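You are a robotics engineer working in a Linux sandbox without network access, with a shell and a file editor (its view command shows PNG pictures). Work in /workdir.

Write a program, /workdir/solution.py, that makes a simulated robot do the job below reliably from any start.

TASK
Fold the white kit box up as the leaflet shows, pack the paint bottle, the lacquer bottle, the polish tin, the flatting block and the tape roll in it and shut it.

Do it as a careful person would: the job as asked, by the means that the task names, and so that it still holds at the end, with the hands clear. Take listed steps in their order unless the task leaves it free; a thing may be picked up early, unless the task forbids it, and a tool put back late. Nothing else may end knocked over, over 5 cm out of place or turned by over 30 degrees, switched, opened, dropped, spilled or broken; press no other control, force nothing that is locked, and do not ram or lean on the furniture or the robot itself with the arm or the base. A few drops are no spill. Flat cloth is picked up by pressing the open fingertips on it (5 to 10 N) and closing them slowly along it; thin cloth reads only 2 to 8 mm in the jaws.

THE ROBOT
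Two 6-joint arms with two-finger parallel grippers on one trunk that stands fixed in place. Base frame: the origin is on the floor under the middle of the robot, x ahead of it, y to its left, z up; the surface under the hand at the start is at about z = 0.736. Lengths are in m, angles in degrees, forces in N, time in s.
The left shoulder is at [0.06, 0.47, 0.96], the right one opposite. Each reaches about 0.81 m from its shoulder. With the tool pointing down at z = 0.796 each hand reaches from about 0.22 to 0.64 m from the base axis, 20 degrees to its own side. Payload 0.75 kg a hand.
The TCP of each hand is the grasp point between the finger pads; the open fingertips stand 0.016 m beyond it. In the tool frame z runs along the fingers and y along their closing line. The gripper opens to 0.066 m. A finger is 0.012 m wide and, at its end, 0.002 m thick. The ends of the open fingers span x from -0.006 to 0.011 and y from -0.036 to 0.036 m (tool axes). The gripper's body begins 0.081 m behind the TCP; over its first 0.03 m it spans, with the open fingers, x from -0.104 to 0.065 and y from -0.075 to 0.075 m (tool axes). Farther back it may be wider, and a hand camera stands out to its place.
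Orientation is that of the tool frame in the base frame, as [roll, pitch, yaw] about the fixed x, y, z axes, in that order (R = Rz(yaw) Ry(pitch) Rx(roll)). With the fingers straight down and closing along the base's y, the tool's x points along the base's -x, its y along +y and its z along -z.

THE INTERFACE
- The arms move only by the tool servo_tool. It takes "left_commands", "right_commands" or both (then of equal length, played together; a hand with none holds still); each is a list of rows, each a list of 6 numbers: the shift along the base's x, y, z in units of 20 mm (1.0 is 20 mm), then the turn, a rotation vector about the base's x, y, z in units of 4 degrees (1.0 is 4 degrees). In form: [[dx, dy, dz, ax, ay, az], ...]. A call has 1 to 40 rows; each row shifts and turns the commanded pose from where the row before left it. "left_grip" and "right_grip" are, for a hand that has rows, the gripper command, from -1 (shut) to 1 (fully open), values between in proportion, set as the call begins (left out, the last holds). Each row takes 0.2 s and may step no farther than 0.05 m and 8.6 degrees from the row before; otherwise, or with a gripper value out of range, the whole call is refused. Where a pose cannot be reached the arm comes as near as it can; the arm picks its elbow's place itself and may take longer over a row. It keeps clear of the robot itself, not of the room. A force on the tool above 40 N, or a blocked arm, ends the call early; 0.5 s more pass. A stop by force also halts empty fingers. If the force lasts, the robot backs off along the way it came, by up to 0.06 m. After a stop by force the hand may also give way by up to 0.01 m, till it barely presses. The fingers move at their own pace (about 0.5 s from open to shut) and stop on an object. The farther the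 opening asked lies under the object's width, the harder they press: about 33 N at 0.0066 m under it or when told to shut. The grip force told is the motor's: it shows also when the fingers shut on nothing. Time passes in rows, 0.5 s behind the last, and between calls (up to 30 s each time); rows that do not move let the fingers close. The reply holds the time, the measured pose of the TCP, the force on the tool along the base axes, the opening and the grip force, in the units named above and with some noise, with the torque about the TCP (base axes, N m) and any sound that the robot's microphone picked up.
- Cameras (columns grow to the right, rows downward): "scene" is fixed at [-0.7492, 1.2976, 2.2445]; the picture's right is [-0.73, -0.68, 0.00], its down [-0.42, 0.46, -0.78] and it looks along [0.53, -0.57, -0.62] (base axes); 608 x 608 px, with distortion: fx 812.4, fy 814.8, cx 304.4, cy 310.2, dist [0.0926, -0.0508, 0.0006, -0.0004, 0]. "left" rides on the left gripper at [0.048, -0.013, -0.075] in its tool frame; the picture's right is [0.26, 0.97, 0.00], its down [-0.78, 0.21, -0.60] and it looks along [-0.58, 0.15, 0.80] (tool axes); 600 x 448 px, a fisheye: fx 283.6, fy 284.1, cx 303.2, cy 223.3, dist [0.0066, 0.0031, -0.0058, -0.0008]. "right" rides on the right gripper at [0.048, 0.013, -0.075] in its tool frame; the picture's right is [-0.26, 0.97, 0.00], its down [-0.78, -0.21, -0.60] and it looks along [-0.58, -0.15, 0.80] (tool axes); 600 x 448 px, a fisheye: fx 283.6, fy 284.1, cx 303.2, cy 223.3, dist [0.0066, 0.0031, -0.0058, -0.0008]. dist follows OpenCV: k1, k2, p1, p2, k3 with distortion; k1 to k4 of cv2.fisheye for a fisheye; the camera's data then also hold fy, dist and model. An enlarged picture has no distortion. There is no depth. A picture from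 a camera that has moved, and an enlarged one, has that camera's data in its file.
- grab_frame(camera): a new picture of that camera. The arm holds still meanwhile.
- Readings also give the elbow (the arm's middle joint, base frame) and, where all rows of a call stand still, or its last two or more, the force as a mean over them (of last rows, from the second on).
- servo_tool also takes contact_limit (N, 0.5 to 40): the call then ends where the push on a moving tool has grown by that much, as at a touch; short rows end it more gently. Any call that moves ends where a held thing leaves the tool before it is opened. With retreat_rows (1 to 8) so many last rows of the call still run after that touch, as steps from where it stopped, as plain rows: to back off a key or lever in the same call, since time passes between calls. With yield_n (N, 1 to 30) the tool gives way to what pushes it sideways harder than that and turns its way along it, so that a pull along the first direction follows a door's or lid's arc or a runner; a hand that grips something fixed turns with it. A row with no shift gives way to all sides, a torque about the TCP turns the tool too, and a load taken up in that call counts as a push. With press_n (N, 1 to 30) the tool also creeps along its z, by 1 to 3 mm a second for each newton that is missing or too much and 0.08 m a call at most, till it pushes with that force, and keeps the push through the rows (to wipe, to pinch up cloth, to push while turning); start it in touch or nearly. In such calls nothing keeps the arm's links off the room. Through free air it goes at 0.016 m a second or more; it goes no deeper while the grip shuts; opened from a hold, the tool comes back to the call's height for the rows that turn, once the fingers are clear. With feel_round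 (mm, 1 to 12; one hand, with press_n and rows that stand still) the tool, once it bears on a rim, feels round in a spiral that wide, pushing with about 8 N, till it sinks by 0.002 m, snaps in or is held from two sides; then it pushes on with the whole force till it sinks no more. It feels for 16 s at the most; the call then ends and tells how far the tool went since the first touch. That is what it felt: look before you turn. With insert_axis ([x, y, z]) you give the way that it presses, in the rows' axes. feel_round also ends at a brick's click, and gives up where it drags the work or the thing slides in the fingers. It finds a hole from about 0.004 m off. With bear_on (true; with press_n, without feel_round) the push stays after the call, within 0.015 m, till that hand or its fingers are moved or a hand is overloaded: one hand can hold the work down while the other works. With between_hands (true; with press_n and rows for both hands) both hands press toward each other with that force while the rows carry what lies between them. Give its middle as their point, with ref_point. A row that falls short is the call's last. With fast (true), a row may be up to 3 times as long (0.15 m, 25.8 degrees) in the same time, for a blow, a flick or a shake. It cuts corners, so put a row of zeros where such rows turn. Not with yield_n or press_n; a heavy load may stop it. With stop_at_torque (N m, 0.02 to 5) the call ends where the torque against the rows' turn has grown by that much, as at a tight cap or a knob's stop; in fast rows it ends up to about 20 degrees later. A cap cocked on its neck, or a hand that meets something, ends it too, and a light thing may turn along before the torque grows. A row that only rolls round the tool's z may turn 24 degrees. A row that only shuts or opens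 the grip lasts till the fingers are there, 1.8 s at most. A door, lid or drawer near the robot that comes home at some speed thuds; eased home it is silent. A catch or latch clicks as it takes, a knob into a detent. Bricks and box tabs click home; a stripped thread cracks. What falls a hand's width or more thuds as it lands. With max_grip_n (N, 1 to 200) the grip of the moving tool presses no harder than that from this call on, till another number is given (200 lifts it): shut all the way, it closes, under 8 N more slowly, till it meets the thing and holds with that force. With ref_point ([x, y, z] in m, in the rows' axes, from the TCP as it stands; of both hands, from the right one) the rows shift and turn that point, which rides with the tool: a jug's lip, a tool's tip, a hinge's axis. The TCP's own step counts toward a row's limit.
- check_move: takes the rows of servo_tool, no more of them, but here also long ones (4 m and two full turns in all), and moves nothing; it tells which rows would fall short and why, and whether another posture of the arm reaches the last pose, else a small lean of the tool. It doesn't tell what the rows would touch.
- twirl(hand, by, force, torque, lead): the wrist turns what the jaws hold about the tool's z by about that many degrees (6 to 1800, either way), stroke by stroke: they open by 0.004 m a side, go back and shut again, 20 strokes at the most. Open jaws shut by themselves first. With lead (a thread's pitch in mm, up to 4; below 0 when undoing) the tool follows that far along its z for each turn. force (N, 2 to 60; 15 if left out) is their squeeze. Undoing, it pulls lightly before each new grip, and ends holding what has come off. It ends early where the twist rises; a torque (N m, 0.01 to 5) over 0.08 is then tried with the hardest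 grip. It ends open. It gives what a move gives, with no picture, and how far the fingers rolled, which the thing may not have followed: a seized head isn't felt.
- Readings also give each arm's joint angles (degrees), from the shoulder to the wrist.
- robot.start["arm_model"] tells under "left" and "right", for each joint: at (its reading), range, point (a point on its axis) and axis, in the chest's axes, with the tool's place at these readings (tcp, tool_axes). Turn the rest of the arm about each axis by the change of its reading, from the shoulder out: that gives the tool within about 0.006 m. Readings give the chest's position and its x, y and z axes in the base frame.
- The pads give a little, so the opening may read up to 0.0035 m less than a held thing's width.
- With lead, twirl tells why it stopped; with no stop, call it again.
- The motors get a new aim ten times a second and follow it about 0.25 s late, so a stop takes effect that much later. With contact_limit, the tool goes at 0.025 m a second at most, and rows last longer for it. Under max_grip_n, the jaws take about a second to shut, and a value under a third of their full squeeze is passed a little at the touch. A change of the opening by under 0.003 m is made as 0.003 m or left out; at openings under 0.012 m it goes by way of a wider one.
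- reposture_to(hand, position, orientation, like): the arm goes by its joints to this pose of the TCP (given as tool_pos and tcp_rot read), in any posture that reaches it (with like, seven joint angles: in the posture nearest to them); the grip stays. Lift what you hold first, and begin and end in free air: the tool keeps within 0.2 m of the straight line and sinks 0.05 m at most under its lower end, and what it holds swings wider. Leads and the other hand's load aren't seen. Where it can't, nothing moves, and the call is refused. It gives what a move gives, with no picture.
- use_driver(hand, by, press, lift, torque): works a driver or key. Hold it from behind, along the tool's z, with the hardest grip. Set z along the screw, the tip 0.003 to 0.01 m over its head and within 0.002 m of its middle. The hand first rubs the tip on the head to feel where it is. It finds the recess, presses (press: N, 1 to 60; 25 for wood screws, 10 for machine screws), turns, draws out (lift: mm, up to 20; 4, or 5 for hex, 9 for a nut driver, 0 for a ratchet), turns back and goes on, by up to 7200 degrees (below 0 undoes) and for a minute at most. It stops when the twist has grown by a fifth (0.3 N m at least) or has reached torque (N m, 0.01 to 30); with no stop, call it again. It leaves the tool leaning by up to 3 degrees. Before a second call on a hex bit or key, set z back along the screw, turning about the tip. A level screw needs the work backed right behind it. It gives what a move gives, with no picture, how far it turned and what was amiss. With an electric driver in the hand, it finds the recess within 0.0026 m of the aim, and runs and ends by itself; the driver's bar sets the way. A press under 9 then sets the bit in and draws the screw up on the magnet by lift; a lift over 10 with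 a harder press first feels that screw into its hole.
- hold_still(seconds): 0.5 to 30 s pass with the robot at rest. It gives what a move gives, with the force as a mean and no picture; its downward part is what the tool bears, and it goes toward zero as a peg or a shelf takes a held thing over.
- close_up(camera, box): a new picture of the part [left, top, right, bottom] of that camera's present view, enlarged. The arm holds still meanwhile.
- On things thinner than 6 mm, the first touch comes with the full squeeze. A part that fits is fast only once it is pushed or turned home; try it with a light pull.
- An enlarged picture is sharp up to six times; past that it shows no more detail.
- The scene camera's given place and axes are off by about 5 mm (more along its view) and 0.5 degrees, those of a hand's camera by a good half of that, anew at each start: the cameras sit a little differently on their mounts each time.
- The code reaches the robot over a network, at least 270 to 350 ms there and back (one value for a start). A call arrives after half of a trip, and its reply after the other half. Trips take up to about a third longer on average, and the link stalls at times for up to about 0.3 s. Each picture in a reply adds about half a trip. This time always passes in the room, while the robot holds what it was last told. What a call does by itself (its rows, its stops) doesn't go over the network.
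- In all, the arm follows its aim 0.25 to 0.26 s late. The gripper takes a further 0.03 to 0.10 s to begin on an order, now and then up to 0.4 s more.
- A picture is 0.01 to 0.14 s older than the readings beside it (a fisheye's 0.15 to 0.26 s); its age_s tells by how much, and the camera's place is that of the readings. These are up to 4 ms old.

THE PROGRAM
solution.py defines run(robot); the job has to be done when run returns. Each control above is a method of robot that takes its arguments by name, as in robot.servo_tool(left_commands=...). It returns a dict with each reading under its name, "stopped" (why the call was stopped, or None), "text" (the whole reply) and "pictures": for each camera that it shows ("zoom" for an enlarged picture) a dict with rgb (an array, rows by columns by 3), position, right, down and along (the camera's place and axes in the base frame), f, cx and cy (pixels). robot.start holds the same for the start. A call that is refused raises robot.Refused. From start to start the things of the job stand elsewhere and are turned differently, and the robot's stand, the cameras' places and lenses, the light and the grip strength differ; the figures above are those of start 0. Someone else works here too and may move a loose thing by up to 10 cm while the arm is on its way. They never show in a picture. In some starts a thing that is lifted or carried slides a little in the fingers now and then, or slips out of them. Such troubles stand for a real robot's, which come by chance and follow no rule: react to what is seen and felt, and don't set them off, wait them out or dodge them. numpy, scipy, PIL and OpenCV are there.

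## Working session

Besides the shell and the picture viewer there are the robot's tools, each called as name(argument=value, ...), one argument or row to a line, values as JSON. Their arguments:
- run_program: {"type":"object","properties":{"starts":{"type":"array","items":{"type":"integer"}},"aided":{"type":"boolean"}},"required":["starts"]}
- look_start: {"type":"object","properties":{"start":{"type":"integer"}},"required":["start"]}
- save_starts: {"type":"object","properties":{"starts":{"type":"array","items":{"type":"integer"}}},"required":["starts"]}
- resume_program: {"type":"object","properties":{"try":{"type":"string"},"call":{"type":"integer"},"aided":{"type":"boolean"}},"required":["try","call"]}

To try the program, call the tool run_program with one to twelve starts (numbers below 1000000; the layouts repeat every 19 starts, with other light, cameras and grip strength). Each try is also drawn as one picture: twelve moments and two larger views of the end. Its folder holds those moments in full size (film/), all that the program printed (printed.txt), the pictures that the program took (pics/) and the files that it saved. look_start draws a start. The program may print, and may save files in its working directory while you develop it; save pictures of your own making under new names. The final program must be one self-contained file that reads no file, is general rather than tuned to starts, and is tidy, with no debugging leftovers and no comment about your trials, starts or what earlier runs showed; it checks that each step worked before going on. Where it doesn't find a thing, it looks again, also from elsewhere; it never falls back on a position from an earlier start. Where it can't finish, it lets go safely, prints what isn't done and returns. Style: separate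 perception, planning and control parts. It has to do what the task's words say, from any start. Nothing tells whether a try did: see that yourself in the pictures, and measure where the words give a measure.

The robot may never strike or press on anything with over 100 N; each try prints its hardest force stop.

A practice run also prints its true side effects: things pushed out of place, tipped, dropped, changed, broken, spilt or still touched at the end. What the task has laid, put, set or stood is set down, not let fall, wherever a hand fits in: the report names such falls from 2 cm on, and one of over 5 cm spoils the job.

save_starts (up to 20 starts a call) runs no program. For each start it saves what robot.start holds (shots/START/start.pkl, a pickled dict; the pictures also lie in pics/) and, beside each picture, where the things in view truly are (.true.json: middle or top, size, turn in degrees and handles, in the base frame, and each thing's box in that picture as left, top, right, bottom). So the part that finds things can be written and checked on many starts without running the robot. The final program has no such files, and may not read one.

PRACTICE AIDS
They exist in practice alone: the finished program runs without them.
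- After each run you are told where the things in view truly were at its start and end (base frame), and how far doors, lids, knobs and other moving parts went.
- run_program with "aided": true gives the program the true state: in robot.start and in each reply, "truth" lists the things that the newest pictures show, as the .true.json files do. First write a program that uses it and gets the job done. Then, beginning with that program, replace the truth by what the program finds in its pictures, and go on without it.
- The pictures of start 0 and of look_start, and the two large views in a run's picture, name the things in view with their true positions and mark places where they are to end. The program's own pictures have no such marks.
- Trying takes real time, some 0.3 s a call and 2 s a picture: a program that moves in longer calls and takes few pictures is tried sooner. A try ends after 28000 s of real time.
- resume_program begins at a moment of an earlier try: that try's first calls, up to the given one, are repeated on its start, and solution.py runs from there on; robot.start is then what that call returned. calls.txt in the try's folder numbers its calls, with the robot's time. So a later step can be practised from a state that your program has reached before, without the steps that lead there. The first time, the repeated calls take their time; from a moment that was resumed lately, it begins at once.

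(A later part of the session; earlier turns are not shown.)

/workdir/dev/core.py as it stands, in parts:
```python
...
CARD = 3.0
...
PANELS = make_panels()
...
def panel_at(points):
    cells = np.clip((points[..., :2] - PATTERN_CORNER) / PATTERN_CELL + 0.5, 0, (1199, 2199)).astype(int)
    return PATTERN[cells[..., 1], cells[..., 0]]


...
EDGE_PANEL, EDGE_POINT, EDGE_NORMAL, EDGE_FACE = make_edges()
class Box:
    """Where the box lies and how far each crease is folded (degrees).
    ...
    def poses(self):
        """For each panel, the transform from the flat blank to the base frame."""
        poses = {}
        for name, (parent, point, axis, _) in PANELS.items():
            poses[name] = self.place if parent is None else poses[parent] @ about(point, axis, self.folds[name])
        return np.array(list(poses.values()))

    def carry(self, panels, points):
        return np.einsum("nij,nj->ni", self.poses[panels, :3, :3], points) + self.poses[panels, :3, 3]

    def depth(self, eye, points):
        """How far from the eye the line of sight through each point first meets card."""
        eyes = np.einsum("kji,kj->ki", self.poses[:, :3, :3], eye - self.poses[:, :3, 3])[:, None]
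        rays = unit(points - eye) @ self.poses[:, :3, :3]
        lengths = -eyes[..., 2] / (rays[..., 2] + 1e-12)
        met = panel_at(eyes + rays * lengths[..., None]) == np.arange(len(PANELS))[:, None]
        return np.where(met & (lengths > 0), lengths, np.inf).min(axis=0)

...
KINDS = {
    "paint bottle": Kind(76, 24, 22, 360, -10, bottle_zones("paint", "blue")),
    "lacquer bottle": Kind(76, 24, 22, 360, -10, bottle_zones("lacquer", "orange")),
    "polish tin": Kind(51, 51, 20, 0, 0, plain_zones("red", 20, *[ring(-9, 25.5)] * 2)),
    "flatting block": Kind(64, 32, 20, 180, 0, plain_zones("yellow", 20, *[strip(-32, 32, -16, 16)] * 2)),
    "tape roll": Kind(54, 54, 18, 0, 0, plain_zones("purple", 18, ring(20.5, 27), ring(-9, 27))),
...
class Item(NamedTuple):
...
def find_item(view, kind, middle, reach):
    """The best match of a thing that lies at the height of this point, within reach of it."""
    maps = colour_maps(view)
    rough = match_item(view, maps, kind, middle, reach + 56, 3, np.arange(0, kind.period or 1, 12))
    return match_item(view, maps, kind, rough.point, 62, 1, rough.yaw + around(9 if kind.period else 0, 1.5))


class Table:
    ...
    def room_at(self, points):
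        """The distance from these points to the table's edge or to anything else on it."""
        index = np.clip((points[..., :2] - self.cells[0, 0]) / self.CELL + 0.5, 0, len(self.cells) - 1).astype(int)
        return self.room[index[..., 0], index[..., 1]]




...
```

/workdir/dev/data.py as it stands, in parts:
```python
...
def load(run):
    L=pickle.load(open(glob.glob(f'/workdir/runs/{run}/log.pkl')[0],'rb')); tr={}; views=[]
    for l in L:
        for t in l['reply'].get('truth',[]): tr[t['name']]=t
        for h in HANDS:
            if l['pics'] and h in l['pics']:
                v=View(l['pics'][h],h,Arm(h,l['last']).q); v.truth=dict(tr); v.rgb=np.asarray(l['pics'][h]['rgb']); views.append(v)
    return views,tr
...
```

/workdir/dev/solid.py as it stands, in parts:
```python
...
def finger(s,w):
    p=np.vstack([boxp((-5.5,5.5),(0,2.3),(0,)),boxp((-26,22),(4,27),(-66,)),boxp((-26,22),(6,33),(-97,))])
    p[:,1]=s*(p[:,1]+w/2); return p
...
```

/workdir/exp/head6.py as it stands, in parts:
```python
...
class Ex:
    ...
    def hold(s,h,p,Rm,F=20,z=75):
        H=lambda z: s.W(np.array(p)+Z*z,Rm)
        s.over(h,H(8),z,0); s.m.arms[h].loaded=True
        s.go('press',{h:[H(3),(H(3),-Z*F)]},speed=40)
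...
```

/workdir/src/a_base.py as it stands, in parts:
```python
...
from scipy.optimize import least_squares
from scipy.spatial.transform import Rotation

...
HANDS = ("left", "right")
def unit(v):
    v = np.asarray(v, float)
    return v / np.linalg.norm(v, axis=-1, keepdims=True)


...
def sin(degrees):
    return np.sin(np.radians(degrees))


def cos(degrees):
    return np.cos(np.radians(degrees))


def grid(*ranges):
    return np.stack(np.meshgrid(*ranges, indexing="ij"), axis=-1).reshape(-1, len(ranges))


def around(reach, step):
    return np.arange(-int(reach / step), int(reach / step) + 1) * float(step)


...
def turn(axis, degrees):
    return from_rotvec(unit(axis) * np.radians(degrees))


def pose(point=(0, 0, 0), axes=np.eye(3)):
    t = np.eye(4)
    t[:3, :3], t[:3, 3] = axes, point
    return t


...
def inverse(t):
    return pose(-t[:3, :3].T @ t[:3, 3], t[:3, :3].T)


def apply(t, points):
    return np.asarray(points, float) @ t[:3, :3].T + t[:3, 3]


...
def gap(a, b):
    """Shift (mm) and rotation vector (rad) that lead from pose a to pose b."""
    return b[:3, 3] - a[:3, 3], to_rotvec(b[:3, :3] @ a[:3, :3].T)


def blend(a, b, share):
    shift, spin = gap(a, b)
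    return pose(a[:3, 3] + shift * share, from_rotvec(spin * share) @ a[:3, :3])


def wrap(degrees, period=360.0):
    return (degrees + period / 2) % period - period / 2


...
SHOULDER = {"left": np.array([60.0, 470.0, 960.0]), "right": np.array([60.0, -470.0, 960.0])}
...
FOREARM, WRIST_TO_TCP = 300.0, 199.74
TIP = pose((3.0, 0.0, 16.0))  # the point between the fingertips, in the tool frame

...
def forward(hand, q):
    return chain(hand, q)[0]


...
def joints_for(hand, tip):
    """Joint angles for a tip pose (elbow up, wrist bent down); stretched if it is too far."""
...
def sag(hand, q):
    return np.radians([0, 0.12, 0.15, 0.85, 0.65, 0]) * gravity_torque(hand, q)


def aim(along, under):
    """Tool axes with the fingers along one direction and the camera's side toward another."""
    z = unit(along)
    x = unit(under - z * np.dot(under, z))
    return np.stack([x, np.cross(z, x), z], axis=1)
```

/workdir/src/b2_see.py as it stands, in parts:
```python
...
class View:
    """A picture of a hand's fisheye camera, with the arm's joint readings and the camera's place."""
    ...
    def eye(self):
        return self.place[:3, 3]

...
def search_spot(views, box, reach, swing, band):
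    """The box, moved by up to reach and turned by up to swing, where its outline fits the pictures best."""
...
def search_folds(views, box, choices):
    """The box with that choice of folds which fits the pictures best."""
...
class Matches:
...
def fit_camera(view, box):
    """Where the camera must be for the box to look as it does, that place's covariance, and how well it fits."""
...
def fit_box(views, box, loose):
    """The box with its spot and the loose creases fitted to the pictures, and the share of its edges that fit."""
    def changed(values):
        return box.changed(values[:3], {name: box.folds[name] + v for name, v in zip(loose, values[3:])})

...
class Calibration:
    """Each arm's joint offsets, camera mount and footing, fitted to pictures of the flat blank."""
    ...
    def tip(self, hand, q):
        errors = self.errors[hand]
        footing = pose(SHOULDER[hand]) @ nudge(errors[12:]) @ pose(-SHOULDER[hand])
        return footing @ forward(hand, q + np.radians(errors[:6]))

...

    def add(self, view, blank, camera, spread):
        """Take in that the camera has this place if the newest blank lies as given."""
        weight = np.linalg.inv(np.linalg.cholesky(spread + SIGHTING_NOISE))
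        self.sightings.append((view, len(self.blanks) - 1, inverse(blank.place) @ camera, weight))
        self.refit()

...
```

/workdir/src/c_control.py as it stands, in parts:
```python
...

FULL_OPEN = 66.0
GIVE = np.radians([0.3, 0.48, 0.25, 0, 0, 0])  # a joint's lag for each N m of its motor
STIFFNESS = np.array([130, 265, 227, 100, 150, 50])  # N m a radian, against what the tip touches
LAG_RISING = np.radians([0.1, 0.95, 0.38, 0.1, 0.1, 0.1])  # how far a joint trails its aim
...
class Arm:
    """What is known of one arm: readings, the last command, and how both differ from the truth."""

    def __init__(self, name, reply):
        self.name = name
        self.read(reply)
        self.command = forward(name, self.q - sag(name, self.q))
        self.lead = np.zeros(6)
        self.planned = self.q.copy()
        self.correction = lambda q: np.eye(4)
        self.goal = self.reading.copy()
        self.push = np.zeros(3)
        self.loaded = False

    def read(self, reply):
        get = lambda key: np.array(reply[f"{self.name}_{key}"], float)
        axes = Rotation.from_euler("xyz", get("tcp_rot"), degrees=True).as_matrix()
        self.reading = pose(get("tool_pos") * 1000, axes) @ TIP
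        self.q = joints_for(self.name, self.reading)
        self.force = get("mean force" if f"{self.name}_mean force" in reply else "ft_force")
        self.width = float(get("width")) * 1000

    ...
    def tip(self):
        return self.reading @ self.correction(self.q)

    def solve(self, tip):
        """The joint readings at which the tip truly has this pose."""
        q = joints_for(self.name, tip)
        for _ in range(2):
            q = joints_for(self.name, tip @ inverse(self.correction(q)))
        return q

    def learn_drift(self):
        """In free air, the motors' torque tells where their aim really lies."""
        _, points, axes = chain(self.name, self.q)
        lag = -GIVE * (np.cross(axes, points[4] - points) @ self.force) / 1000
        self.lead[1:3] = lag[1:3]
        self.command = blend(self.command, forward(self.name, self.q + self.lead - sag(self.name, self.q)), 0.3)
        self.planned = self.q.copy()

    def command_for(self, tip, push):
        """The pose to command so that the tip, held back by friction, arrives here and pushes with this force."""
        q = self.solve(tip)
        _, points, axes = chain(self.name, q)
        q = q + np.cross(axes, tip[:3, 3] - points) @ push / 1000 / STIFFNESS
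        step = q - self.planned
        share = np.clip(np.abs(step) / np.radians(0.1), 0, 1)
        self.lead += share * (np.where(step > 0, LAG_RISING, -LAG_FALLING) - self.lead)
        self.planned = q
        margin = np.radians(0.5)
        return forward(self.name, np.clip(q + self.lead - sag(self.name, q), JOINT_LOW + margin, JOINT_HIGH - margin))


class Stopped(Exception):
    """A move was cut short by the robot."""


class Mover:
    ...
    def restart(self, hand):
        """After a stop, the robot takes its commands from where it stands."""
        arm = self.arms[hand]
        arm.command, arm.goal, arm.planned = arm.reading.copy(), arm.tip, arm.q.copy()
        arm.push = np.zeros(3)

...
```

```bash
cd /workdir && awk '/^RESUME=\(/{p=1} p' runs/042_start6/solution.py | head -12; grep -v '^   #' runs/033_start6/log.txt | sed 's/ lf=[^ ]*//' | cut -c1-150 | sed -n '1,11p;28,44p'; grep -v '^   #' runs/041_start6/log.txt | sed -E 's/ (fw|iw|lbe|ls|rbe|rs|wt|lfe|rfe)=[^ ]*//g' | cut -c1-120 | sed -n '9,24p'
```

```text
RESUME=(41,192)
def main(e):
    A=e.m.arms; W=e.W; e.zoom([0,200,0],170); e.setbox()
    def on(name,b,l,p): return apply(panel_poses(np.eye(4),{'back':b,'lid':l,'flap':100})[name],p)
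    G=lambda a,dz=0: W(on('flap',a*.6,a*.4,[0,322,0])+Z*dz,turn(X,a+5)@aim([0.05,0,-1],-X))
    e.go('up',{R:e.above(R,80)}); e.over(R,W([0,-60,90],aim([0.1,0.6,-1],-Y)),90); e.setbox()
    e.over(L,G(0),75,30); A[L].loaded=True
    e.go('shut',None,{L:0},rest=4)
    e.B=pose((400,-30,741.8)); e.go('drag',{L:G(0)},speed=60); e.setbox()
    e.hold(R,[-45,-84,50],aim([0.1,0.6,-1],-Y),10)
    e.go('lift',{L:[G(a) for a in (10,20,30)]},speed=60); e.zoom([0,150,0],200)
    e.go('open',None,{L:40},rest=4)
50 over r [-112 -114 12] e[-1 -1 -1] F[2 2 5] w38 | lbe=-0.6 lfe=-0.6 ls=82.6 rbe=-1.2 rs=80.4 box [407, -40, 742] 1 0
51 ear65 r [ -44 -109 12] e[-2 -1 -2] F[-8 -6 6] w38 | lbe=-0.6 lfe=61.8 ls=86.6 rbe=-1.2 rs=80.4 box [407, -40, 742] 1 0
52 ear110 r [-36 -74 13] e[-1 -1 -1] F[-10 -8 3] w38 | lbe=-0.6 lfe=109.3 ls=81.3 rbe=-1.2 rs=80.4 box [407, -40, 742] 1 0
53 ear r [-57 -35 7] e[ 1 0 -1] F[-11 -11 4] w38 | lbe=-0.6 lfe=149.2 ls=80.4 rbe=-1.2 rs=80.4 box [407, -40, 742] 1 0
56 free r [ -34 -129 76] e[1 1 1] F[ 8 6 -8] w38 | lbe=-0.6 lfe=89.3 ls=80.4 rbe=-1.2 rs=80.4 box [407, -40, 742] 1 0
58 over r [ 107 -114 9] e[-4 -1 -3] F[-13 -5 5] w38 | lbe=-0.6 ls=80.4 rbe=-1.2 rfe=-1.1 rs=80.4 box [407, -40, 742] 1 0
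59 ear65 r [ 42 -110 13] e[ 1 -3 0] F[14 5 -7] w38 | lbe=-0.6 lfe=89.3 rbe=-1.1 rfe=62.0 rs=83.6 box [407, -40, 742] 1 0
60 ear110 r [ 35 -74 15] e[ 0 -2 -1] F[-11 -8 5] w38 | lbe=-0.6 lfe=89.3 rbe=-1.1 rfe=109.0 rs=79.6 box [407, -40, 742] 1 0
61 ear r [ 58 -35 8] e[ 1 -1 0] F[-11 -11 4] w38 | lbe=-0.6 lfe=89.3 ls=80.4 rbe=-1.1 rfe=150.9 rs=78.3 box [407, -40, 742] 1 0
64 free r [ 35 -130 75] e[0 0 0] F[11 7 -6] w38 | lbe=-0.6 ls=80.4 rbe=-1.1 rfe=90.3 rs=78.3 box [407, -40, 742] 1 0
65 park r [ 1 -151 101] e[ 1 -1 1] F[12 7 -4] w38 | lbe=-0.6 lfe=89.3 ls=80.4 rbe=-1.1 rs=78.3 box [407, -40, 742] 1 0
90 press l [-1 64 3] e[-1 0 0] F[ 11 -11 20] w0 | lbe=87.6 ls=79.5 rbe=88.6 rfe=90.2 rs=77.8 box [400, -38, 742] 1 0
93 over r [ 0 -180 7] e[ 0 0 -1] F[3 3 4] w50 | lbe=87.6 lfe=89.2 ls=79.5 rbe=88.6 rfe=90.2 box [400, -38, 742] 1 0
94 in r [ -2 -169 2] e[-2 0 1] F[ -7 -14 11] w51 | lbe=87.6 lfe=89.2 ls=79.5 rbe=88.6 rfe=90.2 box [400, -38, 742] 1 0
95 arc r [ 2 -148 49] e[ 2 -1 2] F[-3 -9 -4] w51 | fw=5.1 iw=14.6 lbe=87.6 lfe=89.1 ls=79.5 rbe=88.6 rfe=90.1 wt=31.8 box [401, -36, 742] 1 0
96 off r [ -1 -182 34] e[-1 1 2] F[12 9 -5] w50 | iw=-0.6 lbe=87.6 lfe=89.1 ls=79.5 rbe=88.6 rs=77.8 wt=10.5 box [401, -36, 742] 1 0
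98 shut r [ -3 -212 23] e[-3 -1 -1] F[2 2 5] w0 | iw=-0.6 lbe=87.6 ls=79.5 rbe=88.6 rs=77.8 wt=10.5 box [401, -36, 742] 1 0
99 under r [ -1 -194 3] e[-1 -9 -3] F[-12 -14 6] w0 | iw=-1.0 lbe=87.6 ls=79.5 rbe=88.6 rfe=90.1 rs=77.8 wt=9.1 box [401, -36, 742] 1 0
100 f15 r [ 1 -183 31] e[ 1 -7 -1] F[-6 -9 -7] w0 | fw=0.6 iw=10.7 lbe=87.6 ls=79.5 rbe=88.6 rfe=90.1 rs=77.8 wt=29.3 box [401, -36, 742] 1 0
101 f30 r [ 1 -161 59] e[ 1 -4 -2] F[-3 -5 -8] w0 | fw=14.3 iw=13.6 lbe=87.6 lfe=89.1 ls=79.5 rbe=88.6 rfe=90.1 wt=40.3 box [401, -36, 742] 1 0
102 f45 r [ 3 -132 79] e[ 3 -4 0] F[-2 -3 -2] w0 | fw=33.7 iw=12.8 lbe=87.6 lfe=89.1 ls=79.5 rbe=88.6 rfe=90.1 wt=46.2 box [401, -36, 742] 2 0
103 f60 r [ 2 -98 83] e[ 2 -2 -1] F[-10 -10 3] w0 | fw=59.5 iw=9.6 lbe=87.6 lfe=89.1 ls=79.5 rbe=88.6 rfe=90.1 wt=47.0 box [401, -36, 742] 2 0
104 f75 r [ 2 -66 79] e[2 1 3] F[-10 -9 5] w0 | fw=80.6 iw=9.9 lbe=87.6 lfe=89.1 ls=79.5 rbe=88.6 rfe=90.1 wt=50.4 box [401, -36, 742] 2 0
105 f90 r [ 2 -47 63] e[ 2 -1 6] F[-11 -14 9] w0 | fw=92.2 iw=26.2 lbe=87.6 lfe=103.2 rbe=88.6 rfe=106.2 rs=80.8 wt=51.4 box [401, -36, 742] 2 0
107 open r [ 2 -73 59] e[2 1 3] F[ -9 -11 4] w56 | fw=32.6 iw=31.7 lbe=87.6 lfe=83.0 ls=83.1 rbe=88.6 rfe=81.5 wt=79.5 box [401, -36, 742] 2 0
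108 g105 r [ 3 -71 53] e[3 1 7] F[-11 -12 9] w56 | fw=30.9 iw=30.4 lbe=87.6 lfe=85.3 ls=83.4 rbe=88.6 rfe=87.6 wt=88.4 box [401, -36, 742] 2 0
109 g120 r [ 3 -72 40] e[3 1 5] F[4 3 7] w56 | fw=21.0 iw=29.3 lbe=87.6 lfe=95.6 ls=84.2 rbe=88.6 rfe=95.4 wt=106.8 box [401, -36, 742] 2 0
110 g135 r [ 2 -75 31] e[2 1 4] F[5 4 8] w56 | fw=9.0 iw=29.3 lbe=87.6 lfe=89.8 ls=83.1 rbe=88.6 rfe=90.3 wt=117.5 box [401, -36, 742] 2 0
144 press r [-21 204 6] e[-1 1 3] F[ 9 15 20] w0 | rlw=0.3 box [391, -118, 742] 0 0
147 over l [120 256 10] e[-1 1 0] F[ 2 -1 5] w50 | rlw=0.3 box [391, -118, 742] 0 0
148 in l [108 255 0] e[-2 1 -2] F[25 -9 -4] w51 | rlw=0.3 box [391, -118, 742] 0 0
149 arc l [ 75 251 23] e[-13 -3 -9] F[ 16 -10 -5] w50 | rlw=5.0 box [392, -117, 742] 1 0
150 off l [123 254 30] e[1 0 1] F[-17 8 1] w50 | rlw=5.0 box [392, -117, 742] 1 0
152 over l [121 254 11] e[0 0 1] F[ 4 -3 3] w50 | rlw=5.0 box [392, -117, 742] 1 0
153 in l [108 256 0] e[-2 1 -2] F[ 26 -10 -3] w51 | rlw=5.0 box [392, -117, 742] 1 0
154 arc l [ 88 256 34] e[-1 2 2] F[21 -6 0] w51 | rlw=60.8 box [392, -117, 742] 1 0
155 off l [121 254 29] e[-1 0 0] F[-16 9 4] w50 | rlw=28.2 box [392, -117, 742] 1 0
156 fold l [ 39 257 12] e[1 2 0] F[5 0 8] w50 | rlw=162.6 box [392, -117, 742] 1 0
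159 free l [ 89 254 78] e[ 1 0 -1] F[ 0 0 -7] w50 | rlw=97.9 box [392, -117, 742] 1 0
160 over l [ 50 350 91] e[0 0 1] F[12 -6 -4] w50 | rlw=97.9 box [392, -117, 742] 1 0
161 over l [-98 350 94] e[2 0 4] F[ 9 -5 -5] w50 | rlw=97.9 box [392, -117, 742] 1 0
163 over r [ 44 203 10] e[-1 0 2] F[-12 -14 6] w0 | rlw=97.9 box [391, -120, 742] 1 0
164 press r [ 44 204 6] e[-1 1 3] F[11 14 24] w0 | rlw=97.9 box [391, -120, 742] 1 0
166 over l [-121 256 9] e[-1 1 -1] F[ 2 -1 5] w50 | rlw=97.9 box [391, -120, 742] 1 0
```

```bash
cd /workdir
cat > src/b4_scene.py <<'E'
# ============================================================== perception: what is known so far

class Scene:
    """The arms' errors, the box, the things to pack and the table, as last seen."""

    def __init__(self):
        self.calibration = Calibration()
        self.box = None
        self.items = {}
        self.table = None

    def see_blank(self, view):
        """Find the flat blank in this picture and refine the calibration by it."""
        calibration = self.calibration
        view.place = calibration.camera(view)
        for blank in self.blank_guesses(view):
            camera, spread, fit = fit_camera(view, blank)
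            if fit > 0.7:
                moved = calibration.count(view.hand) > 3 and np.linalg.norm((blank.spot - self.box.spot)[:2]) > 20
                if self.box is None or moved:
                    calibration.blanks.append(blank)
                calibration.add(view, blank, camera, spread)
                self.box = calibration.blanks[-1]
                return

    def blank_guesses(self, view):
        if self.box is not None:
            yield search_spot([view], self.box, 50, 8, 7)
        for blank in [self.box] if self.box else [Box((440, 0, 0), ROUGH_TABLE_HEIGHT, side) for side in (1, -1)]:
            yield search_spot([view], search_spot([view], blank, 260, 64, 16), 20, 6, 6)

    def see_box(self, views, searches):
        """Follow the box, trying each list of folds in turn. False if the pictures don't bear the result out."""
        loose = sorted({name for choices in searches for name in choices[0]}
                       | {name for name in ("side+", "side-") if self.box.folds[name] > 45})
        best, best_fit = None, 0.0
        for reach, swing, band in ((10, 3, 2.5), (40, 10, 6), (130, 30, 10)):
            box = search_spot(views, self.box, reach, swing, band)
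            box = fit_box(views, search_spot(views, box, band, band / 2, 2), loose)[0]
            for choices in searches:
                box = search_folds(views, box, choices)
            box, fit = fit_box(views, box, loose)
            if fit > best_fit:
                best, best_fit = box, fit
            if fit > 0.7:
                break
        if best_fit > 0.55:
            self.box = best
        return best_fit > 0.55

    def see_item(self, name, views, reach=None):
        """Find a thing within reach of where it was, or anywhere in the pictures."""
        found = []
        for view in views:
            middle = view.eye if reach is None else self.items[name].point
            found.append(find_item(view, KINDS[name], self.ground_under(middle), reach or 400))
        item = max(found, key=lambda i: i.score)
        if item.score < (0.5 if reach is None else 0.33):
            return False
        self.items[name] = item._replace(point=self.ground_under(item.point))
        return True

    def ground_under(self, point):
        """The point of the table, or of card that lies on it, under this one."""
        low = np.r_[point[:2], self.box.height + 4]
        return low - Z * (4 - CARD / 2 if self.box.depth(low, low[None] - Z)[0] < 6 else 4 + CARD / 2)


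E
cat > src/c1_fold.py <<'E'
# ============================================================== planning: what the arms can do

HAND_CORNERS = np.array([(0, 75, -100), (0, -75, -100), (-115, 24, -115), (-115, -24, -115), (62, 0, -100)])


def strain(hand, tip):
    """0 for a tip pose that the arm takes with ease, well clear of the trunk; more, the farther it is from that."""
    q = np.degrees(joints_for(hand, tip))
    beyond = (q[1] - 66, 18 - q[2], 20 - q[4], q[4] - 118, abs(q[5]) - 163, 180 - apply(tip, HAND_CORNERS)[:, 0].min())
    return sum(max(b, 0) for b in beyond)


class Stop(NamedTuple):
    """A pose for the tip, and the force (N) that it is to push with there."""
    tip: np.ndarray
    push: np.ndarray = np.zeros(3)

    def placed(self, frame):
        """This stop of a frame that may be mirrored, in the base frame."""
        return Stop(frame @ self.tip * (1, np.sign(np.linalg.det(frame)), 1, 1), frame[:3, :3] @ self.push)


def at(point, axes, contact=(0, 0, 0), push=(0, 0, 0)):
    """The stop that puts a point of the hand (contact, in tool axes from the tip) here."""
    return Stop(pose(point, axes) @ pose(-np.array(contact)), np.array(push, float))


def own_side(hand, origin):
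    """A frame in which stops laid out for the right hand serve this hand."""
    return pose(origin, np.diag([1, -np.sign(SHOULDER[hand][1]), 1]))


def survey_stops(hand, shift):
    """Stops from which a hand's camera sees its half of the table."""
    stops = [at((x, -380 + shift, 290), aim((lean, 0, -1), -X)) for x, lean in ((330, -0.2), (430, 0), (510, 0.2))]
    return [stop.placed(own_side(hand, Z * ROUGH_TABLE_HEIGHT)) for stop in stops]


def calibration_stops(hand, blank):
    """Stops from which a hand's camera sees the blank, in postures like those of the work."""
    x, y, z = apply(blank.place, Y * 70)
    frame = own_side(hand, (np.clip(x, 350, 430), y if y * SHOULDER[hand][1] > 0 else 0, z))
    return [at(point, aim((*lean, -1), under)).placed(frame) for point, lean, under in (
        ((0, -150, 150), (0.1, 0.1), -Y), ((-80, -90, 70), (0, 0.2), -Y), ((70, -110, 70), (0.1, 0.5), -Y),
        ((40, -120, 120), (-0.2, 0.3), X - Y), ((0, -20, 90), (0.15, 0.7), -Y), ((0, -150, 70), (0.1, 1.1), -Y),
        ((20, -60, 110), (0.5, 0.4), -X - Y), ((-90, -80, 90), (0.05, 0.9), -X), ((-100, -130, 110), (0, 0.1), -X))]


# ============================================================== planning: folding
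# All in the box frame. The front hand works from the front wall's side, the back hand from the lid's.

FRONT, BACK = 0, 1
WALL_HEIGHT = 53.0


def lookout(role, x=0.0):
    """Where a hand waits over its end of the tray and looks at it."""
    toward = 1 if role == FRONT else -1
    return at((x, -150 * toward, 130), aim((0.1, 0.28 * toward, -1), -toward * Y))


def lid_lookout(x=0.0):
    return at((x, 345, 150), aim((0.05, -0.4, -1), -Y))


class Hold(NamedTuple):
    """A hand's shut fingertips pinning the card to the table."""
    role: int
    point: tuple
    along: tuple
    under: tuple

    def stop(self, height, force=0.0):
        return at((*self.point, height), aim(self.along, np.array(self.under)), push=-Z * force)


class Leaf(NamedTuple):
    """A panel that lies flat and is raised with the inner face of one open finger."""
    hold: Hold
    lookout: Stop
    hinge: np.ndarray  # the point of the crease in line with where the edge is pried
    out: np.ndarray  # from there to the free edge
    width: float  # the hand's opening
    under: np.ndarray
    leans: tuple  # of the fingers along the crease: to pry, to bend
    shift: np.ndarray  # from where it is pried to where it is bent
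    wanted: tuple  # the least angle that will do, and the one to try for
    bends: tuple  # how far it is bent at first, and at most

    def stop(self, lean, out, up, push=(0, 0, 0), shift=0.0):
        outward = unit(self.out)
        axes = turn(np.cross(Z, outward), 5) @ aim(lean - Z, self.under)
        corner = (-6 * np.sign(axes[2, 0]), np.sign(axes[:, 1] @ outward) * self.width / 2, 0)
        return at(self.hinge + shift + outward * out + Z * up, axes, corner, push)

    def pry(self, lean_factor=1.0):
        """Stops that jam the finger against the cut edge and take it up by friction, and the push that pins it."""
        length, lean, outward = np.linalg.norm(self.out), self.leans[0] * lean_factor, unit(self.out)
        to_hold = np.r_[self.hold.point, 0] - self.hinge - self.out
        jam = 8 * to_hold / -(to_hold @ outward)
        stops = [self.stop(lean, length + 11, 6), self.stop(lean, length + 7, -1.5),
                 self.stop(lean, length + 7, -1.5, -3 * Z), self.stop(lean, length, -1.5, jam - 5 * Z)]
        for a in (4, 8, 16, 24, 32, 45):
            push = jam * cos(a) + Z * (2 - 8 * sin(a)) + min(3, 0.2 * a) * (Z * cos(a) - outward * sin(a))
            stops.append(self.stop(lean, length * cos(a) - 8 * min(1, a / 15) ** 0.5, length * sin(a) - 1.5, push))
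        return stops + [self.stop(lean, length + 12, length * 0.6)]

    def bend(self, now, angle, lean_factor=1.0):
        """Stops that push the raised panel over to this angle, and those that let it spring back."""
        length, lean, outward = np.linalg.norm(self.out), self.leans[1] * lean_factor, unit(self.out)
        arm = length - 12
        there = [(length + 10, 4, Z * 0)] + [(arm, 6, Z * 0)] * (now < 45)
        there += [(arm * cos(a), arm * sin(a), 3 * (Z * cos(a) - outward * sin(a)))
                  for a in np.linspace(30, angle, int(angle / 25) + 1)]
        back = [(0, arm, Z * 0), (arm * 0.7, arm, Z * 0), (length * 0.9, arm, Z * 0), (length * 0.9, 75, Z * 0)]
        return [[self.stop(lean, *values, shift=self.shift) for values in way] for way in (there, back)]


LEAVES = {
    "side+": Leaf(Hold(BACK, (-40, -5), (0.2, -0.6, -1), (0, 1, 0)), lookout(FRONT, 60), np.array([96.5, -65, 0]),
                  51 * X, 60, -Y, (0.2 * Y, 0.6 * Y), 10 * Y, (68, 77), (145, 150)),
    "side-": Leaf(Hold(BACK, (35, -5), (0.15, -0.7, -1), (-1, 1, 0)), lookout(FRONT, -60), np.array([-96.5, -20, 0]),
                  -51 * X, 60, -Y, (0.2 * Y, 0.2 * Y), -35 * Y, (68, 77), (145, 150)),
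    "inner": Leaf(Hold(BACK, (0, 64), (0.1, -0.6, -1), (0, 1, 0)), at((20, -215, 130), aim((0.1, 0.2, -1), -Y)),
                  np.array([0, -133.5, 0]), -61 * Y, 50, -X, (0.02 * X, 0.02 * X), 0 * X, (6, 6), (0, 0)),
    "wing+": Leaf(Hold(FRONT, (-20, 203), (0.15, 0.7, -1), (0, -1, 0)), lid_lookout(40), np.array([92, 255, 0]),
                  42.5 * X, 50, -Y, (-0.2 * Y, -0.2 * Y), 5 * Y, (84, 90), (160, 170)),
    "wing-": Leaf(Hold(FRONT, (45, 203), (0.15, 0.7, -1), (0, -1, 0)), lid_lookout(-40), np.array([-92, 255, 0]),
                  -42.5 * X, 50, -Y, (-0.2 * Y, -0.2 * Y), 5 * Y, (84, 90), (160, 170)),
    # The flap is creased only in part: its spring against the front wall is what keeps the lid shut.
    "flap": Leaf(Hold(FRONT, (0, 190), (0.15, 0.7, -1), (0, -1, 0)), at((-10, 400, 110), aim((0.05, -0.6, -1), -X)),
                 np.array([10, 300.4, 0]), 41.6 * Y, 50, -X, (0.1 * X, 0.1 * X), 20 * X, (42, 48), (98, 135)),
}
EAR_HOLDS = {"front": Hold(BACK, (0, 68), (0.1, -0.65, -1), (0, 1, 0)),
             "back": Hold(FRONT, (0, -68), (0.05, 0.65, -1), (0, -1, 0))}
FLOOR_HOLD = Hold(FRONT, (0, 10), (0.1, 0.5, -1), (0, -1, 0))
DRAG_HOLDS = (Hold(FRONT, (0, -110), (0.15, 0.6, -1), (0, -1, 0)), Hold(BACK, (0, 170), (0.15, -0.6, -1), (0, 1, 0)))


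def ear_ways(name, angle, width):
    """Stops that sweep an ear inward, low down where that doesn't tip its side, and those that let it go."""
    s, t = 1 if name[-1] == "+" else -1, 1 if name.startswith("back") else -1
    arm = 43 - t

    def stop(a, back=0.0, height=None):
        face = np.array([-s * cos(a), -t * sin(a), 0])
        lean = np.array([0.03 * (s < 0), -t * (np.interp(a, (0, 90), (0.15, 0.4)) if s < 0 and t < 0 else 0.55), 0])
        share = np.clip((a - 60) / 50 if s < 0 else (a - 100) / 40, 0, 1)
        under = turn(Z, s * t * np.interp(a, (105, 150), (0, 48))) @ (t * Y)
        axes = aim(lean * (1 - share) + face * 0.5 * share - Z, under)
        point = (s * (98 - arm * sin(a)), t * (83 + arm * cos(a) + back),
                 height or np.interp(a, (0, 60, 110, 150), (12, 13, 16, 10)))
        return at(point - face * (1.5 + 6 * abs(axes[:, 0] @ face)), axes, (0, s * t * width / 2, 0))

    return ([stop(a) for a in (-40, 0, 20, 40, 65, 90, 110, 125, 138, angle)],
            [stop(130), stop(110), stop(90), stop(90, 22), stop(90, 40, 75)])


PINCH_X = 45.0  # in line with a tab
RIM_HOLD = Hold(BACK, (-55, -81), (0.25, -0.5, -1), (0, 1, 0))


def front_wall_way(width):
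    """Stops that get one finger under the pried inner wall and curl the front wall up against the ears."""
    def curled(a):
        return (PINCH_X, -86.5 - 51.2 * cos(a) - 6.8 * cos(1.5 * a) - 37 * cos(2 * a) - 2 * sin(2 * a),
                51.2 * sin(a) + 6.8 * sin(1.5 * a) + 37 * sin(2 * a) - 2 * cos(2 * a))
    points = [(PINCH_X, -210, 20), (PINCH_X, -203, 3), (PINCH_X, -188, 6)] + [curled(a) for a in (15, 30, 45, 55, 75, 85)]
    return [at(point, aim((0, 0.56, -1), -X), (0, -width / 2, 0)) for point in points]


def roll_over_stages():
    """(stop, opening): one finger backs the front wall while the other wraps the inner wall round the ears."""
    stages = []
    for outer, inner in (((-90, 30), (-47, 55)), ((-89, 28), (-45, 40)), ((-89, 24), (-50, 28)),
                         ((-89, 19), (-60, 19)), ((-88, 17), (-78, 17))):
        outer, inner = np.array([PINCH_X, *outer]), np.array([PINCH_X, *inner])
        axes = aim(np.cross(inner - outer, X), -X)
        stages.append((at((outer + inner) / 2, axes, push=-4 * Z), np.linalg.norm(inner - outer)))
    return stages


def wall_grip():
    return at((0, -82, 28), aim((0.05, 0, -1), -X))


def on_lid(panel, y, z, back, lid, flap=0.0):
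    """Where a point of the lid or its flap is at these folds."""
    box = Box((0, 0, 0), 0, 1, {"back": back, "lid": lid, "flap": flap})
    return apply(box.poses[list(PANELS).index(panel)], (0, y, z))


def flap_grip(back, lid, flap, pull=0.0):
    axes = turn(X, back + lid + flap - 90) @ aim((0.05, 0, -1), -X)
    return at(on_lid("flap", 322, 0, back, lid, flap), axes, push=pull * turn(X, back + lid) @ Y)


def tray_stop(y, z):
    """Both open fingertips against the front wall, so that the tray can't slide."""
    return at((0, y, z), aim((0.1, 1.2, -1), -Y), (-5, 0, 0))


def behind_lid(back, lid, lean, along, width, off=3.0):
    """One fingertip on the lid's outside, so far along it from its crease."""
    return at(on_lid("lid", 137.4 + along, -off, back, lid), aim((0.05, -lean, -1), -X), (0, -width / 2, 0))


TUCK_WIDTH = 32.0


def tuck(lid, tilt, along=144.0, off=0.0):
    """The upper fingertip on the lid, the lower one holding the flap in so that it clears the front wall."""
    axes = turn(X, tilt + lid - 90) @ aim((0.05, 0, -1), -X)
    return at(on_lid("lid", 137.4 + along, -1.5 - off, 90.3, lid), axes, (0, TUCK_WIDTH / 2, 0))


def on_top(height, force=0.0):
    return at((0, -45, height), aim((0.1, 0.3, -1), -Y), push=-Z * force)


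def angles(name, low, high, step=2.5):
    return [{name: a} for a in np.arange(low, high + 0.1, step)]


E
cat > src/c2_pack.py <<'E'
# ============================================================== planning: room on the table, and packing

# Where each thing goes: across the tray, and from its middle toward the robot's left.
BERTHS = {"polish tin": (45, -33), "lacquer bottle": (-12, -30), "paint bottle": (-58, -30),
          "flatting block": (42, 30), "tape roll": (-35, 39)}
GRIP_HEIGHT = 6.0
HOVER = pose(-75 * Z)


def work_spot(table, box, x, y):
    """A spot for the box near this one: well on the table, and with room for a finger beyond its far edge."""
    def lack(candidate):
        middles = np.array([(candidate, box.side * (y + along)) for along in (-110, 0, 200)])
        return max(70 - table.room_at(middles).min(), 35 - table.room_at(middles + (147, 0)).min(), 0)
    return np.array([min(np.arange(385, 446, 5), key=lambda c: lack(c) + 0.1 * abs(c - x)), box.side * y, 0])


def swept_ground(blank, spot):
    """Points that the blank passes on its way to the spot, and that the fingers need around it there."""
    area = grid(np.arange(-180, 181, 12), np.arange(-240, 361, 12), [0])
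    card = np.vstack([area[panel_at(area) >= 0], EDGE_POINT[::4]])
    fingers = area[(np.abs(area[:, 1]) < 150) | (np.abs(area[:, 0] - 20) < 50)]
    boxes = [blank.changed((spot - blank.spot) * share) for share in np.linspace(0, 1, 12)]
    return KDTree(np.vstack([apply(b.place, card) for b in boxes] + [apply(boxes[-1].place, fingers)])[:, :2])


def outline(name, item):
    """Points around a thing's top."""
    kind, around_it = KINDS[name], np.arange(0, 360, 10)
    points = np.c_[cos(around_it), sin(around_it)]
    if kind.period:
        points /= np.abs(points).max(axis=1, keepdims=True)
    points = np.c_[points * (kind.length / 2, kind.width / 2), np.full(len(points), kind.height)]
    return apply(pose(item.point, turn(Z, item.yaw)), points)


def is_packed(name, item, box):
    """Whether it lies in the tray, clear of where the wings and the flap go."""
    x, y, _ = apply(inverse(box.place), outline(name, item)).T
    return np.abs(x).max() < 81 and y.min() > -71 and y.max() < 82


def nearer_hand(point):
    return HANDS[int(point[1] < 0)]


def spare_places(name, scene, needed):
    """Free places near a thing, in easy reach and off the ground that is needed."""
    item = scene.items[name]
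    cells = scene.table.cells[::2, ::2].reshape(-1, 2)
    reach = np.linalg.norm(cells - SHOULDER[nearer_hand(item.point)][:2], axis=1)
    cells = cells[(reach < 540) & (cells[:, 0] > 300) & (scene.table.room_at(cells) > 45)]
    lack = np.maximum(70 - needed.query(cells)[0], 0) + np.maximum(75 - scene.table.room_at(cells), 0) / 2
    for other in scene.items.keys() - {name}:
        lack += np.maximum(95 - np.linalg.norm(cells - scene.items[other].point[:2], axis=1), 0)
    best = cells[np.argmin(lack * 30 + np.linalg.norm(cells - item.point[:2], axis=1))]
    return [Item(scene.ground_under(best), item.yaw + by, 0) for by in range(-180, 180, 45)]


def berth(name, box):
    x, y = BERTHS[name]
    return [Item(apply(box.place, (x, 3 + y * box.side, CARD / 2)), box.spot[2] + yaw, 0) for yaw in (90, -90)]


def finger_room(tip, width, points):
    """The least distance from the points to the wedge that the fingers fill."""
    x, y, z = apply(inverse(tip), points).T
    return np.max([np.abs(x) - 6 + 0.3 * z, np.abs(y) - width / 2 - 2.3 + 0.37 * z, z], axis=0).min()


class Transfer(NamedTuple):
    hand: str
    width: float  # the opening with which the hand comes down
    way: list  # tip poses from the grip to the release
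    easy: bool  # whether it is within reach and clear of everything


def carry_points(start, end, box, obstacles):
    """A low way for a thing's underside, round the far side of a raised lid and just over all else."""
    x, y, _ = apply(inverse(box.place), start)
    detour = box.folds["back"] > 8 and y > 150 and apply(inverse(box.place), end)[1] < 90
    corners = [start, *(apply(box.place, (165, along, 0)) for along in ((360,) * (x < 150 and y > 300) + (140,)) * detour), end]
    points = np.vstack([np.linspace(a, b, int(np.linalg.norm(b - a) / 25) + 2)[:-1] for a, b in zip(corners, corners[1:])] + [end])
    near = np.linalg.norm(points[:, None, :2] - obstacles[:, :2], axis=-1) < 66
    points[:, 2] = np.maximum(np.where(near, obstacles[:, 2], 0).max(axis=1), box.height + 8) + 14
    return points


def plan_transfer(name, scene, places):
    """The most upright grip with which a thing can be picked up, carried and set down at one of the places."""
    item, kind, box = scene.items[name], KINDS[name], scene.box
    hand = nearer_hand(item.point)
    obstacles = np.vstack([box.carry(EDGE_PANEL, EDGE_POINT)] + [outline(n, i) for n, i in scene.items.items() if n != name])
    points = carry_points(item.point, places[0].point, box, obstacles)
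    widths = [min(kind.width + spare, FULL_OPEN) for spare in (24, 16, 10)]

    def hardship(tip, width):
        return strain(hand, tip) + strain(hand, tip @ HOVER) + 2 * max(2 - finger_room(tip, width, obstacles), 0)

    options = []
    for heading, lean in grid(np.arange(0, 360, 180 if kind.period else 20), around(45, 5 if kind.period else 7.5)):
        grip = pose((kind.hold, 0, GRIP_HEIGHT + 5 * abs(sin(lean))), turn(Z, heading) @ turn(Y, lean) @ aim(-Z, X))
        pick = pose(item.point, turn(Z, item.yaw)) @ grip
        width = next((w for w in widths if finger_room(pick, w, obstacles) > 2), widths[-1])
        at_pick = hardship(pick, width)
        for place in places if at_pick < 40 else []:
            hard = at_pick + hardship(pose(place.point, turn(Z, place.yaw)) @ grip, kind.width + 8)
            short = wrap(place.yaw - item.yaw)
            options += [(hard * 20 + abs(lean) + abs(by) / 12 - width, hard, by, width, grip, place)
                        for by in (short, short - np.copysign(360, short))]
    plans = []
    for cost, hard, by, width, grip, place in sorted(options, key=lambda option: option[0])[:60]:
        shares = np.linspace(0, 1, (len(points) - 1) * (int(abs(by) / 25 / (len(points) - 1)) + 1) + 1)
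        track = np.stack([np.interp(shares, np.linspace(0, 1, len(points)), column) for column in points.T], axis=1)
        way = [pose(point, turn(Z, item.yaw + by * share)) @ grip
               for point, share in zip([item.point, *track, place.point], [0, *shares, 1])]
        on_way = max(strain(hand, tip) for tip in way)
        plans.append((cost + on_way * 20, Transfer(hand, width, way, hard + on_way < 4)))
    return min(plans, key=lambda plan: plan[0])[1] if plans else None


E
python3 - <<'E'
import re,os
s=open('src/c_control.py').read(); os.remove('src/c_control.py')
s=s.replace("FULL_OPEN = 66.0\n","")
s=s.replace('''    def __init__(self, name, reply):
        self.name = name
''','''    def __init__(self, name, reply, calibration):
        self.name, self.calibration = name, calibration
''').replace('''        self.correction = lambda q: np.eye(4)
        self.goal = self.reading.copy()
        self.push = np.zeros(3)
        self.loaded = False
''','''        self.goal = Stop(self.tip)
        self.doubt = 1.0  # of the command
''').replace('''return self.reading @ self.correction(self.q)''','''return self.calibration.tip(self.name, self.q)''').replace('''tip @ inverse(self.correction(q)))''','''tip @ inverse(self.calibration.tip(self.name, q)) @ forward(self.name, q))''')
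s=s.replace('''sag(self.name, self.q)), 0.3)
''','''sag(self.name, self.q)), self.doubt)
        self.doubt = max(0.3, self.doubt / 2)
''').replace('''    def command_for(self, tip, push):''','''    def restart(self):
        """After a stop, the robot takes its commands from where it stands."""
        self.command, self.goal, self.planned, self.doubt = self.reading, Stop(self.tip), self.q.copy(), 1.0

    def command_for(self, tip, push):''')
s=s[:s.index('class Stopped')]+'''class Trouble(Exception):
    """A move was cut short, or a check failed."""


class Mover:
    """Turns stops into servo rows, and keeps the readings."""

    def __init__(self, robot, calibration):
        self.robot = robot
        self.arms = {hand: Arm(hand, robot.start, calibration) for hand in HANDS}
        self.clicks = 0

    def move(self, ways=None, widths=None, speed=120.0, rest=1, free=False, **options):
        """Lead each hand through its stops, in step with the other one; free says that they end in free air."""
        ways, widths, rows = ways or {}, widths or {}, []
        for k in range(max(map(len, ways.values()), default=0)):
            rows += self.leg({hand: way[k] for hand, way in ways.items() if k < len(way)}, speed)
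        rows += [{}] * rest
        for hand, width in widths.items():
            options[f"{hand}_grip"] = float(np.clip(2 * width / FULL_OPEN - 1, -1, 1))
        for k in range(0, len(rows), 40):
            commands = {f"{hand}_commands": [row.get(hand, [0.0] * 6) for row in rows[k:k + 40]] for hand in ways | widths}
            self.take(self.robot.servo_tool(**commands, **options))
        for hand in ways if free else []:
            self.arms[hand].learn_drift()

    def leg(self, stops, speed):
        starts = {hand: self.arms[hand].goal for hand in stops}
        count = steps_for([gap(starts[hand].tip, stop.tip) for hand, stop in stops.items()], speed * 0.2, 6.5)
        rows = []
        for share in np.arange(1, count + 1) / count:
            rows += self.rows_to({hand: self.arms[hand].command_for(blend(starts[hand].tip, stop.tip, share),
                                                                    starts[hand].push * (1 - share) + stop.push * share)
                                  for hand, stop in stops.items()})
        for hand, stop in stops.items():
            self.arms[hand].goal = stop
        return rows

    def rows_to(self, commands):
        to_tcp = inverse(TIP)
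        gaps = {hand: gap(self.arms[hand].command @ to_tcp, command @ to_tcp) for hand, command in commands.items()}
        count = steps_for(gaps.values(), 49, 8.5)
        for hand, command in commands.items():
            self.arms[hand].command = command
        return [{hand: (np.r_[shift / 20, np.degrees(spin) / 4] / count).tolist()
                 for hand, (shift, spin) in gaps.items()}] * count

    def take(self, reply):
        self.clicks += reply["text"].count("click")
        for arm in self.arms.values():
            arm.read(reply)
            if reply["stopped"]:
                arm.restart()
        if reply["stopped"]:
            raise Trouble(reply["stopped"])

    def wait(self, seconds):
        self.take(self.robot.hold_still(seconds=seconds))

    def grip(self, hand, width, rest=4, **options):
        """Set the opening with the arm at rest; returns the opening reached."""
        self.move(widths={hand: width}, rest=rest, **options)
        return self.arms[hand].width

    def settle(self, hand):
        arm = self.arms[hand]
        for _ in range(2):
            if np.linalg.norm(gap(arm.tip, arm.goal.tip)[0]) > 2:
                self.move({hand: [arm.goal]}, free=True)

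    def travel(self, stops, height, width=None):
        """Lead hands up to a height, across with all joints turning evenly, and down to their stops."""
        def raised(tip):
            return pose(Z * max(height - tip[2, 3], 0)) @ tip

        low = [hand for hand in stops if self.arms[hand].goal.tip[2, 3] < height - 3]
        if low:
            self.move({hand: [Stop(self.arms[hand].tip), Stop(raised(self.arms[hand].tip))] for hand in low}, free=True)
        ways = {}
        for hand, stop in stops.items():
            a, b = joints_for(hand, self.arms[hand].goal.tip), joints_for(hand, raised(stop.tip))
            between = np.linspace(a, b, int(np.degrees(np.abs(b - a).max()) / 25) + 2)[1:-1]
            ways[hand] = [Stop(raised(forward(hand, q))) for q in between] + [Stop(raised(stop.tip)), stop]
        self.move(ways, {hand: width for hand in stops if width is not None}, speed=160, free=True)

    def view(self, hand, reply=None):
        reply = reply or self.robot.grab_frame(camera=hand)
        view = View(reply["pictures"][hand], hand, self.arms[hand].q)
        view.place = self.arms[hand].calibration.camera(view)
        return view


def steps_for(gaps, length, degrees):
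    return int(max(max(np.linalg.norm(shift) / length, np.degrees(np.linalg.norm(spin)) / degrees) for shift, spin in gaps)) + 1


'''
open('src/d_control.py','w').write(s)
s=open('src/a_base.py').read()
s=s.replace('from scipy.spatial.transform','from scipy.spatial import KDTree\nfrom scipy.spatial.transform').replace('TIP = pose(','FULL_OPEN = 66.0\nROUGH_TABLE_HEIGHT = 738.0\nTIP = pose(')
open('src/a_base.py','w').write(s)
s=open('src/b2_see.py').read()
s=s.replace('''    def add(self, view''','''    def count(self, hand):
        return sum(view.hand == hand for view, *_ in self.sightings)

    def add(self, view''')
open('src/b2_see.py','w').write(s)
E
sed -i "s/Arm(h,l\['last'\])/Arm(h,l['last'],Calibration())/" dev/data.py; grep -v '^   #' runs/038_start6/log.txt | sed -E 's/ (lbe|rbe)=[^ ]*//g' | cut -c1-150 | head -11;  grep -v '^   #' runs/049_start6/log.txt | sed -E 's/ (fw|iw|lbe|ls|rbe|rs|wt|llw|rlw)=[^ ]*//g' | cut -c1-150 | head -12
```

```text
103 back r [ 47 -132 79] e[ 2 -4 0] F[-1 -4 -2] w0 | fw=37.8 iw=9.2 ls=79.5 rfe=90.1 rs=77.8 wt=41.8 box [401, -36, 742] 2 0
104 open r [ 47 -132 72] e[ 2 -3 1] F[-4 -3 6] w52 | fw=54.1 iw=8.8 ls=79.5 rfe=90.1 rs=77.8 wt=41.5 box [401, -36, 742] 2 0
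105 f75 r [ 47 -88 66] e[2 1 4] F[-8 -6 6] w52 | fw=85.5 iw=8.8 ls=79.5 rfe=90.7 rs=77.8 wt=42.0 box [401, -36, 742] 2 0
106 f85 r [ 47 -75 57] e[ 2 -1 6] F[-11 -10 9] w52 | fw=91.8 iw=21.4 ls=80.0 rfe=101.4 rs=78.7 wt=42.7 box [401, -36, 742] 2 0
107 g90 r [ 47 -71 44] e[ 2 -3 2] F[-14 -11 11] w49 | fw=91.5 iw=52.8 ls=80.6 rfe=101.2 rs=80.7 wt=37.2 box [401, -36, 742] 2 0
108 g110 r [ 50 -68 46] e[ 5 -1 12] F[-15 -15 17] w45 | fw=91.4 iw=64.7 ls=81.2 rfe=100.3 rs=81.8 wt=33.7 box [401, -36, 742] 2 0
109 g130 r [ 51 -68 35] e[6 1 9] F[-2 -5 12] w39 | fw=90.7 iw=91.3 ls=82.8 rfe=93.3 rs=83.6 wt=30.8 box [401, -36, 742] 2 0
110 g150 r [ 51 -73 30] e[ 6 2 11] F[-12 -12 15] w31 | fw=88.9 iw=105.7 ls=84.3 rfe=89.4 rs=84.4 wt=33.1 box [401, -35, 742] 2 0
112 shut r [ 49 -78 25] e[4 5 8] F[13 13 -1] w21 | fw=89.4 iw=114.4 ls=86.3 rfe=89.5 rs=86.3 wt=41.5 box [401, -36, 742] 1 0
115 over l [-56 -78 63] e[-1 3 -2] F[-6 12 2] w0 | fw=90.5 iw=122.7 lfe=89.9 ls=87.4 rfe=89.9 rs=87.4 wt=48.7 box [400, -35, 742] 1 0
116 press l [-56 -81 56] e[-1 0 3] F[-3 7 6] w0 | fw=90.5 iw=122.2 lfe=89.9 ls=87.6 rfe=89.9 rs=87.6 wt=51.5 box [400, -35, 742] 2 0
217 away l [ -1 319 129] e[-1 -1 -1] F[1 0 4] w6 | bw=36.1 lf=46.4 box [402, -31, 742] 0 0
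219 over r [ 1 -113 44] e[ 1 0 -2] F[-5 -2 6] w60 | bw=34.3 lfe=89.6 lid=-0.4 lf=46.4 box [399, -35, 742] 0 0
220 stop r [ 1 -92 27] e[ 0 0 -1] F[-8 -6 6] w60 | bw=34.9 lfe=89.6 lid=-0.5 lf=46.4 box [400, -30, 742] 0 0
221 behind l [ 1 232 91] e[1 0 1] F[-1 1 -8] w6 | bw=39.0 lfe=89.6 lf=46.3 box [400, -30, 742] 0 0
222 p70 l [ 1 161 155] e[1 0 3] F[ 1 2 -7] w6 | bw=65.8 lfe=89.6 lid=2.6 lf=46.3 box [400, -28, 746] 0 3
223 p90 l [ 1 118 114] e[1 1 2] F[-9 7 4] w6 | bw=74.7 lfe=89.6 lid=4.7 lf=46.0 box [401, -30, 742] 0 0
224 p92 l [ 0 115 83] e[0 1 0] F[-9 7 5] w6 | bw=73.2 lfe=89.6 lid=4.3 box [401, -30, 742] 0 0
225 open l [ 1 100 63] e[ 1 1 -1] F[-8 9 6] w50 | bw=90.5 lfe=89.6 lid=6.5 box [402, -30, 742] 0 0
226 p135 l [ 4 82 60] e[4 4 0] F[-8 13 5] w49 | bw=90.5 lfe=90.0 lid=32.0 box [404, -32, 743] 0 0
227 p150 l [ 4 77 55] e[4 3 1] F[-8 12 6] w50 | bw=90.5 lfe=90.0 lid=47.3 box [404, -32, 742] 0 0
228 p160 l [ 4 75 52] e[4 2 1] F[ 1 4 -1] w50 | bw=90.5 lfe=90.0 lid=60.1 lf=45.9 box [404, -32, 742] 0 0
229 p170 l [ 4 73 49] e[4 2 3] F[-7 11 6] w50 | bw=90.5 lfe=89.9 lid=68.8 lf=45.9 box [403, -32, 742] 0 0
```

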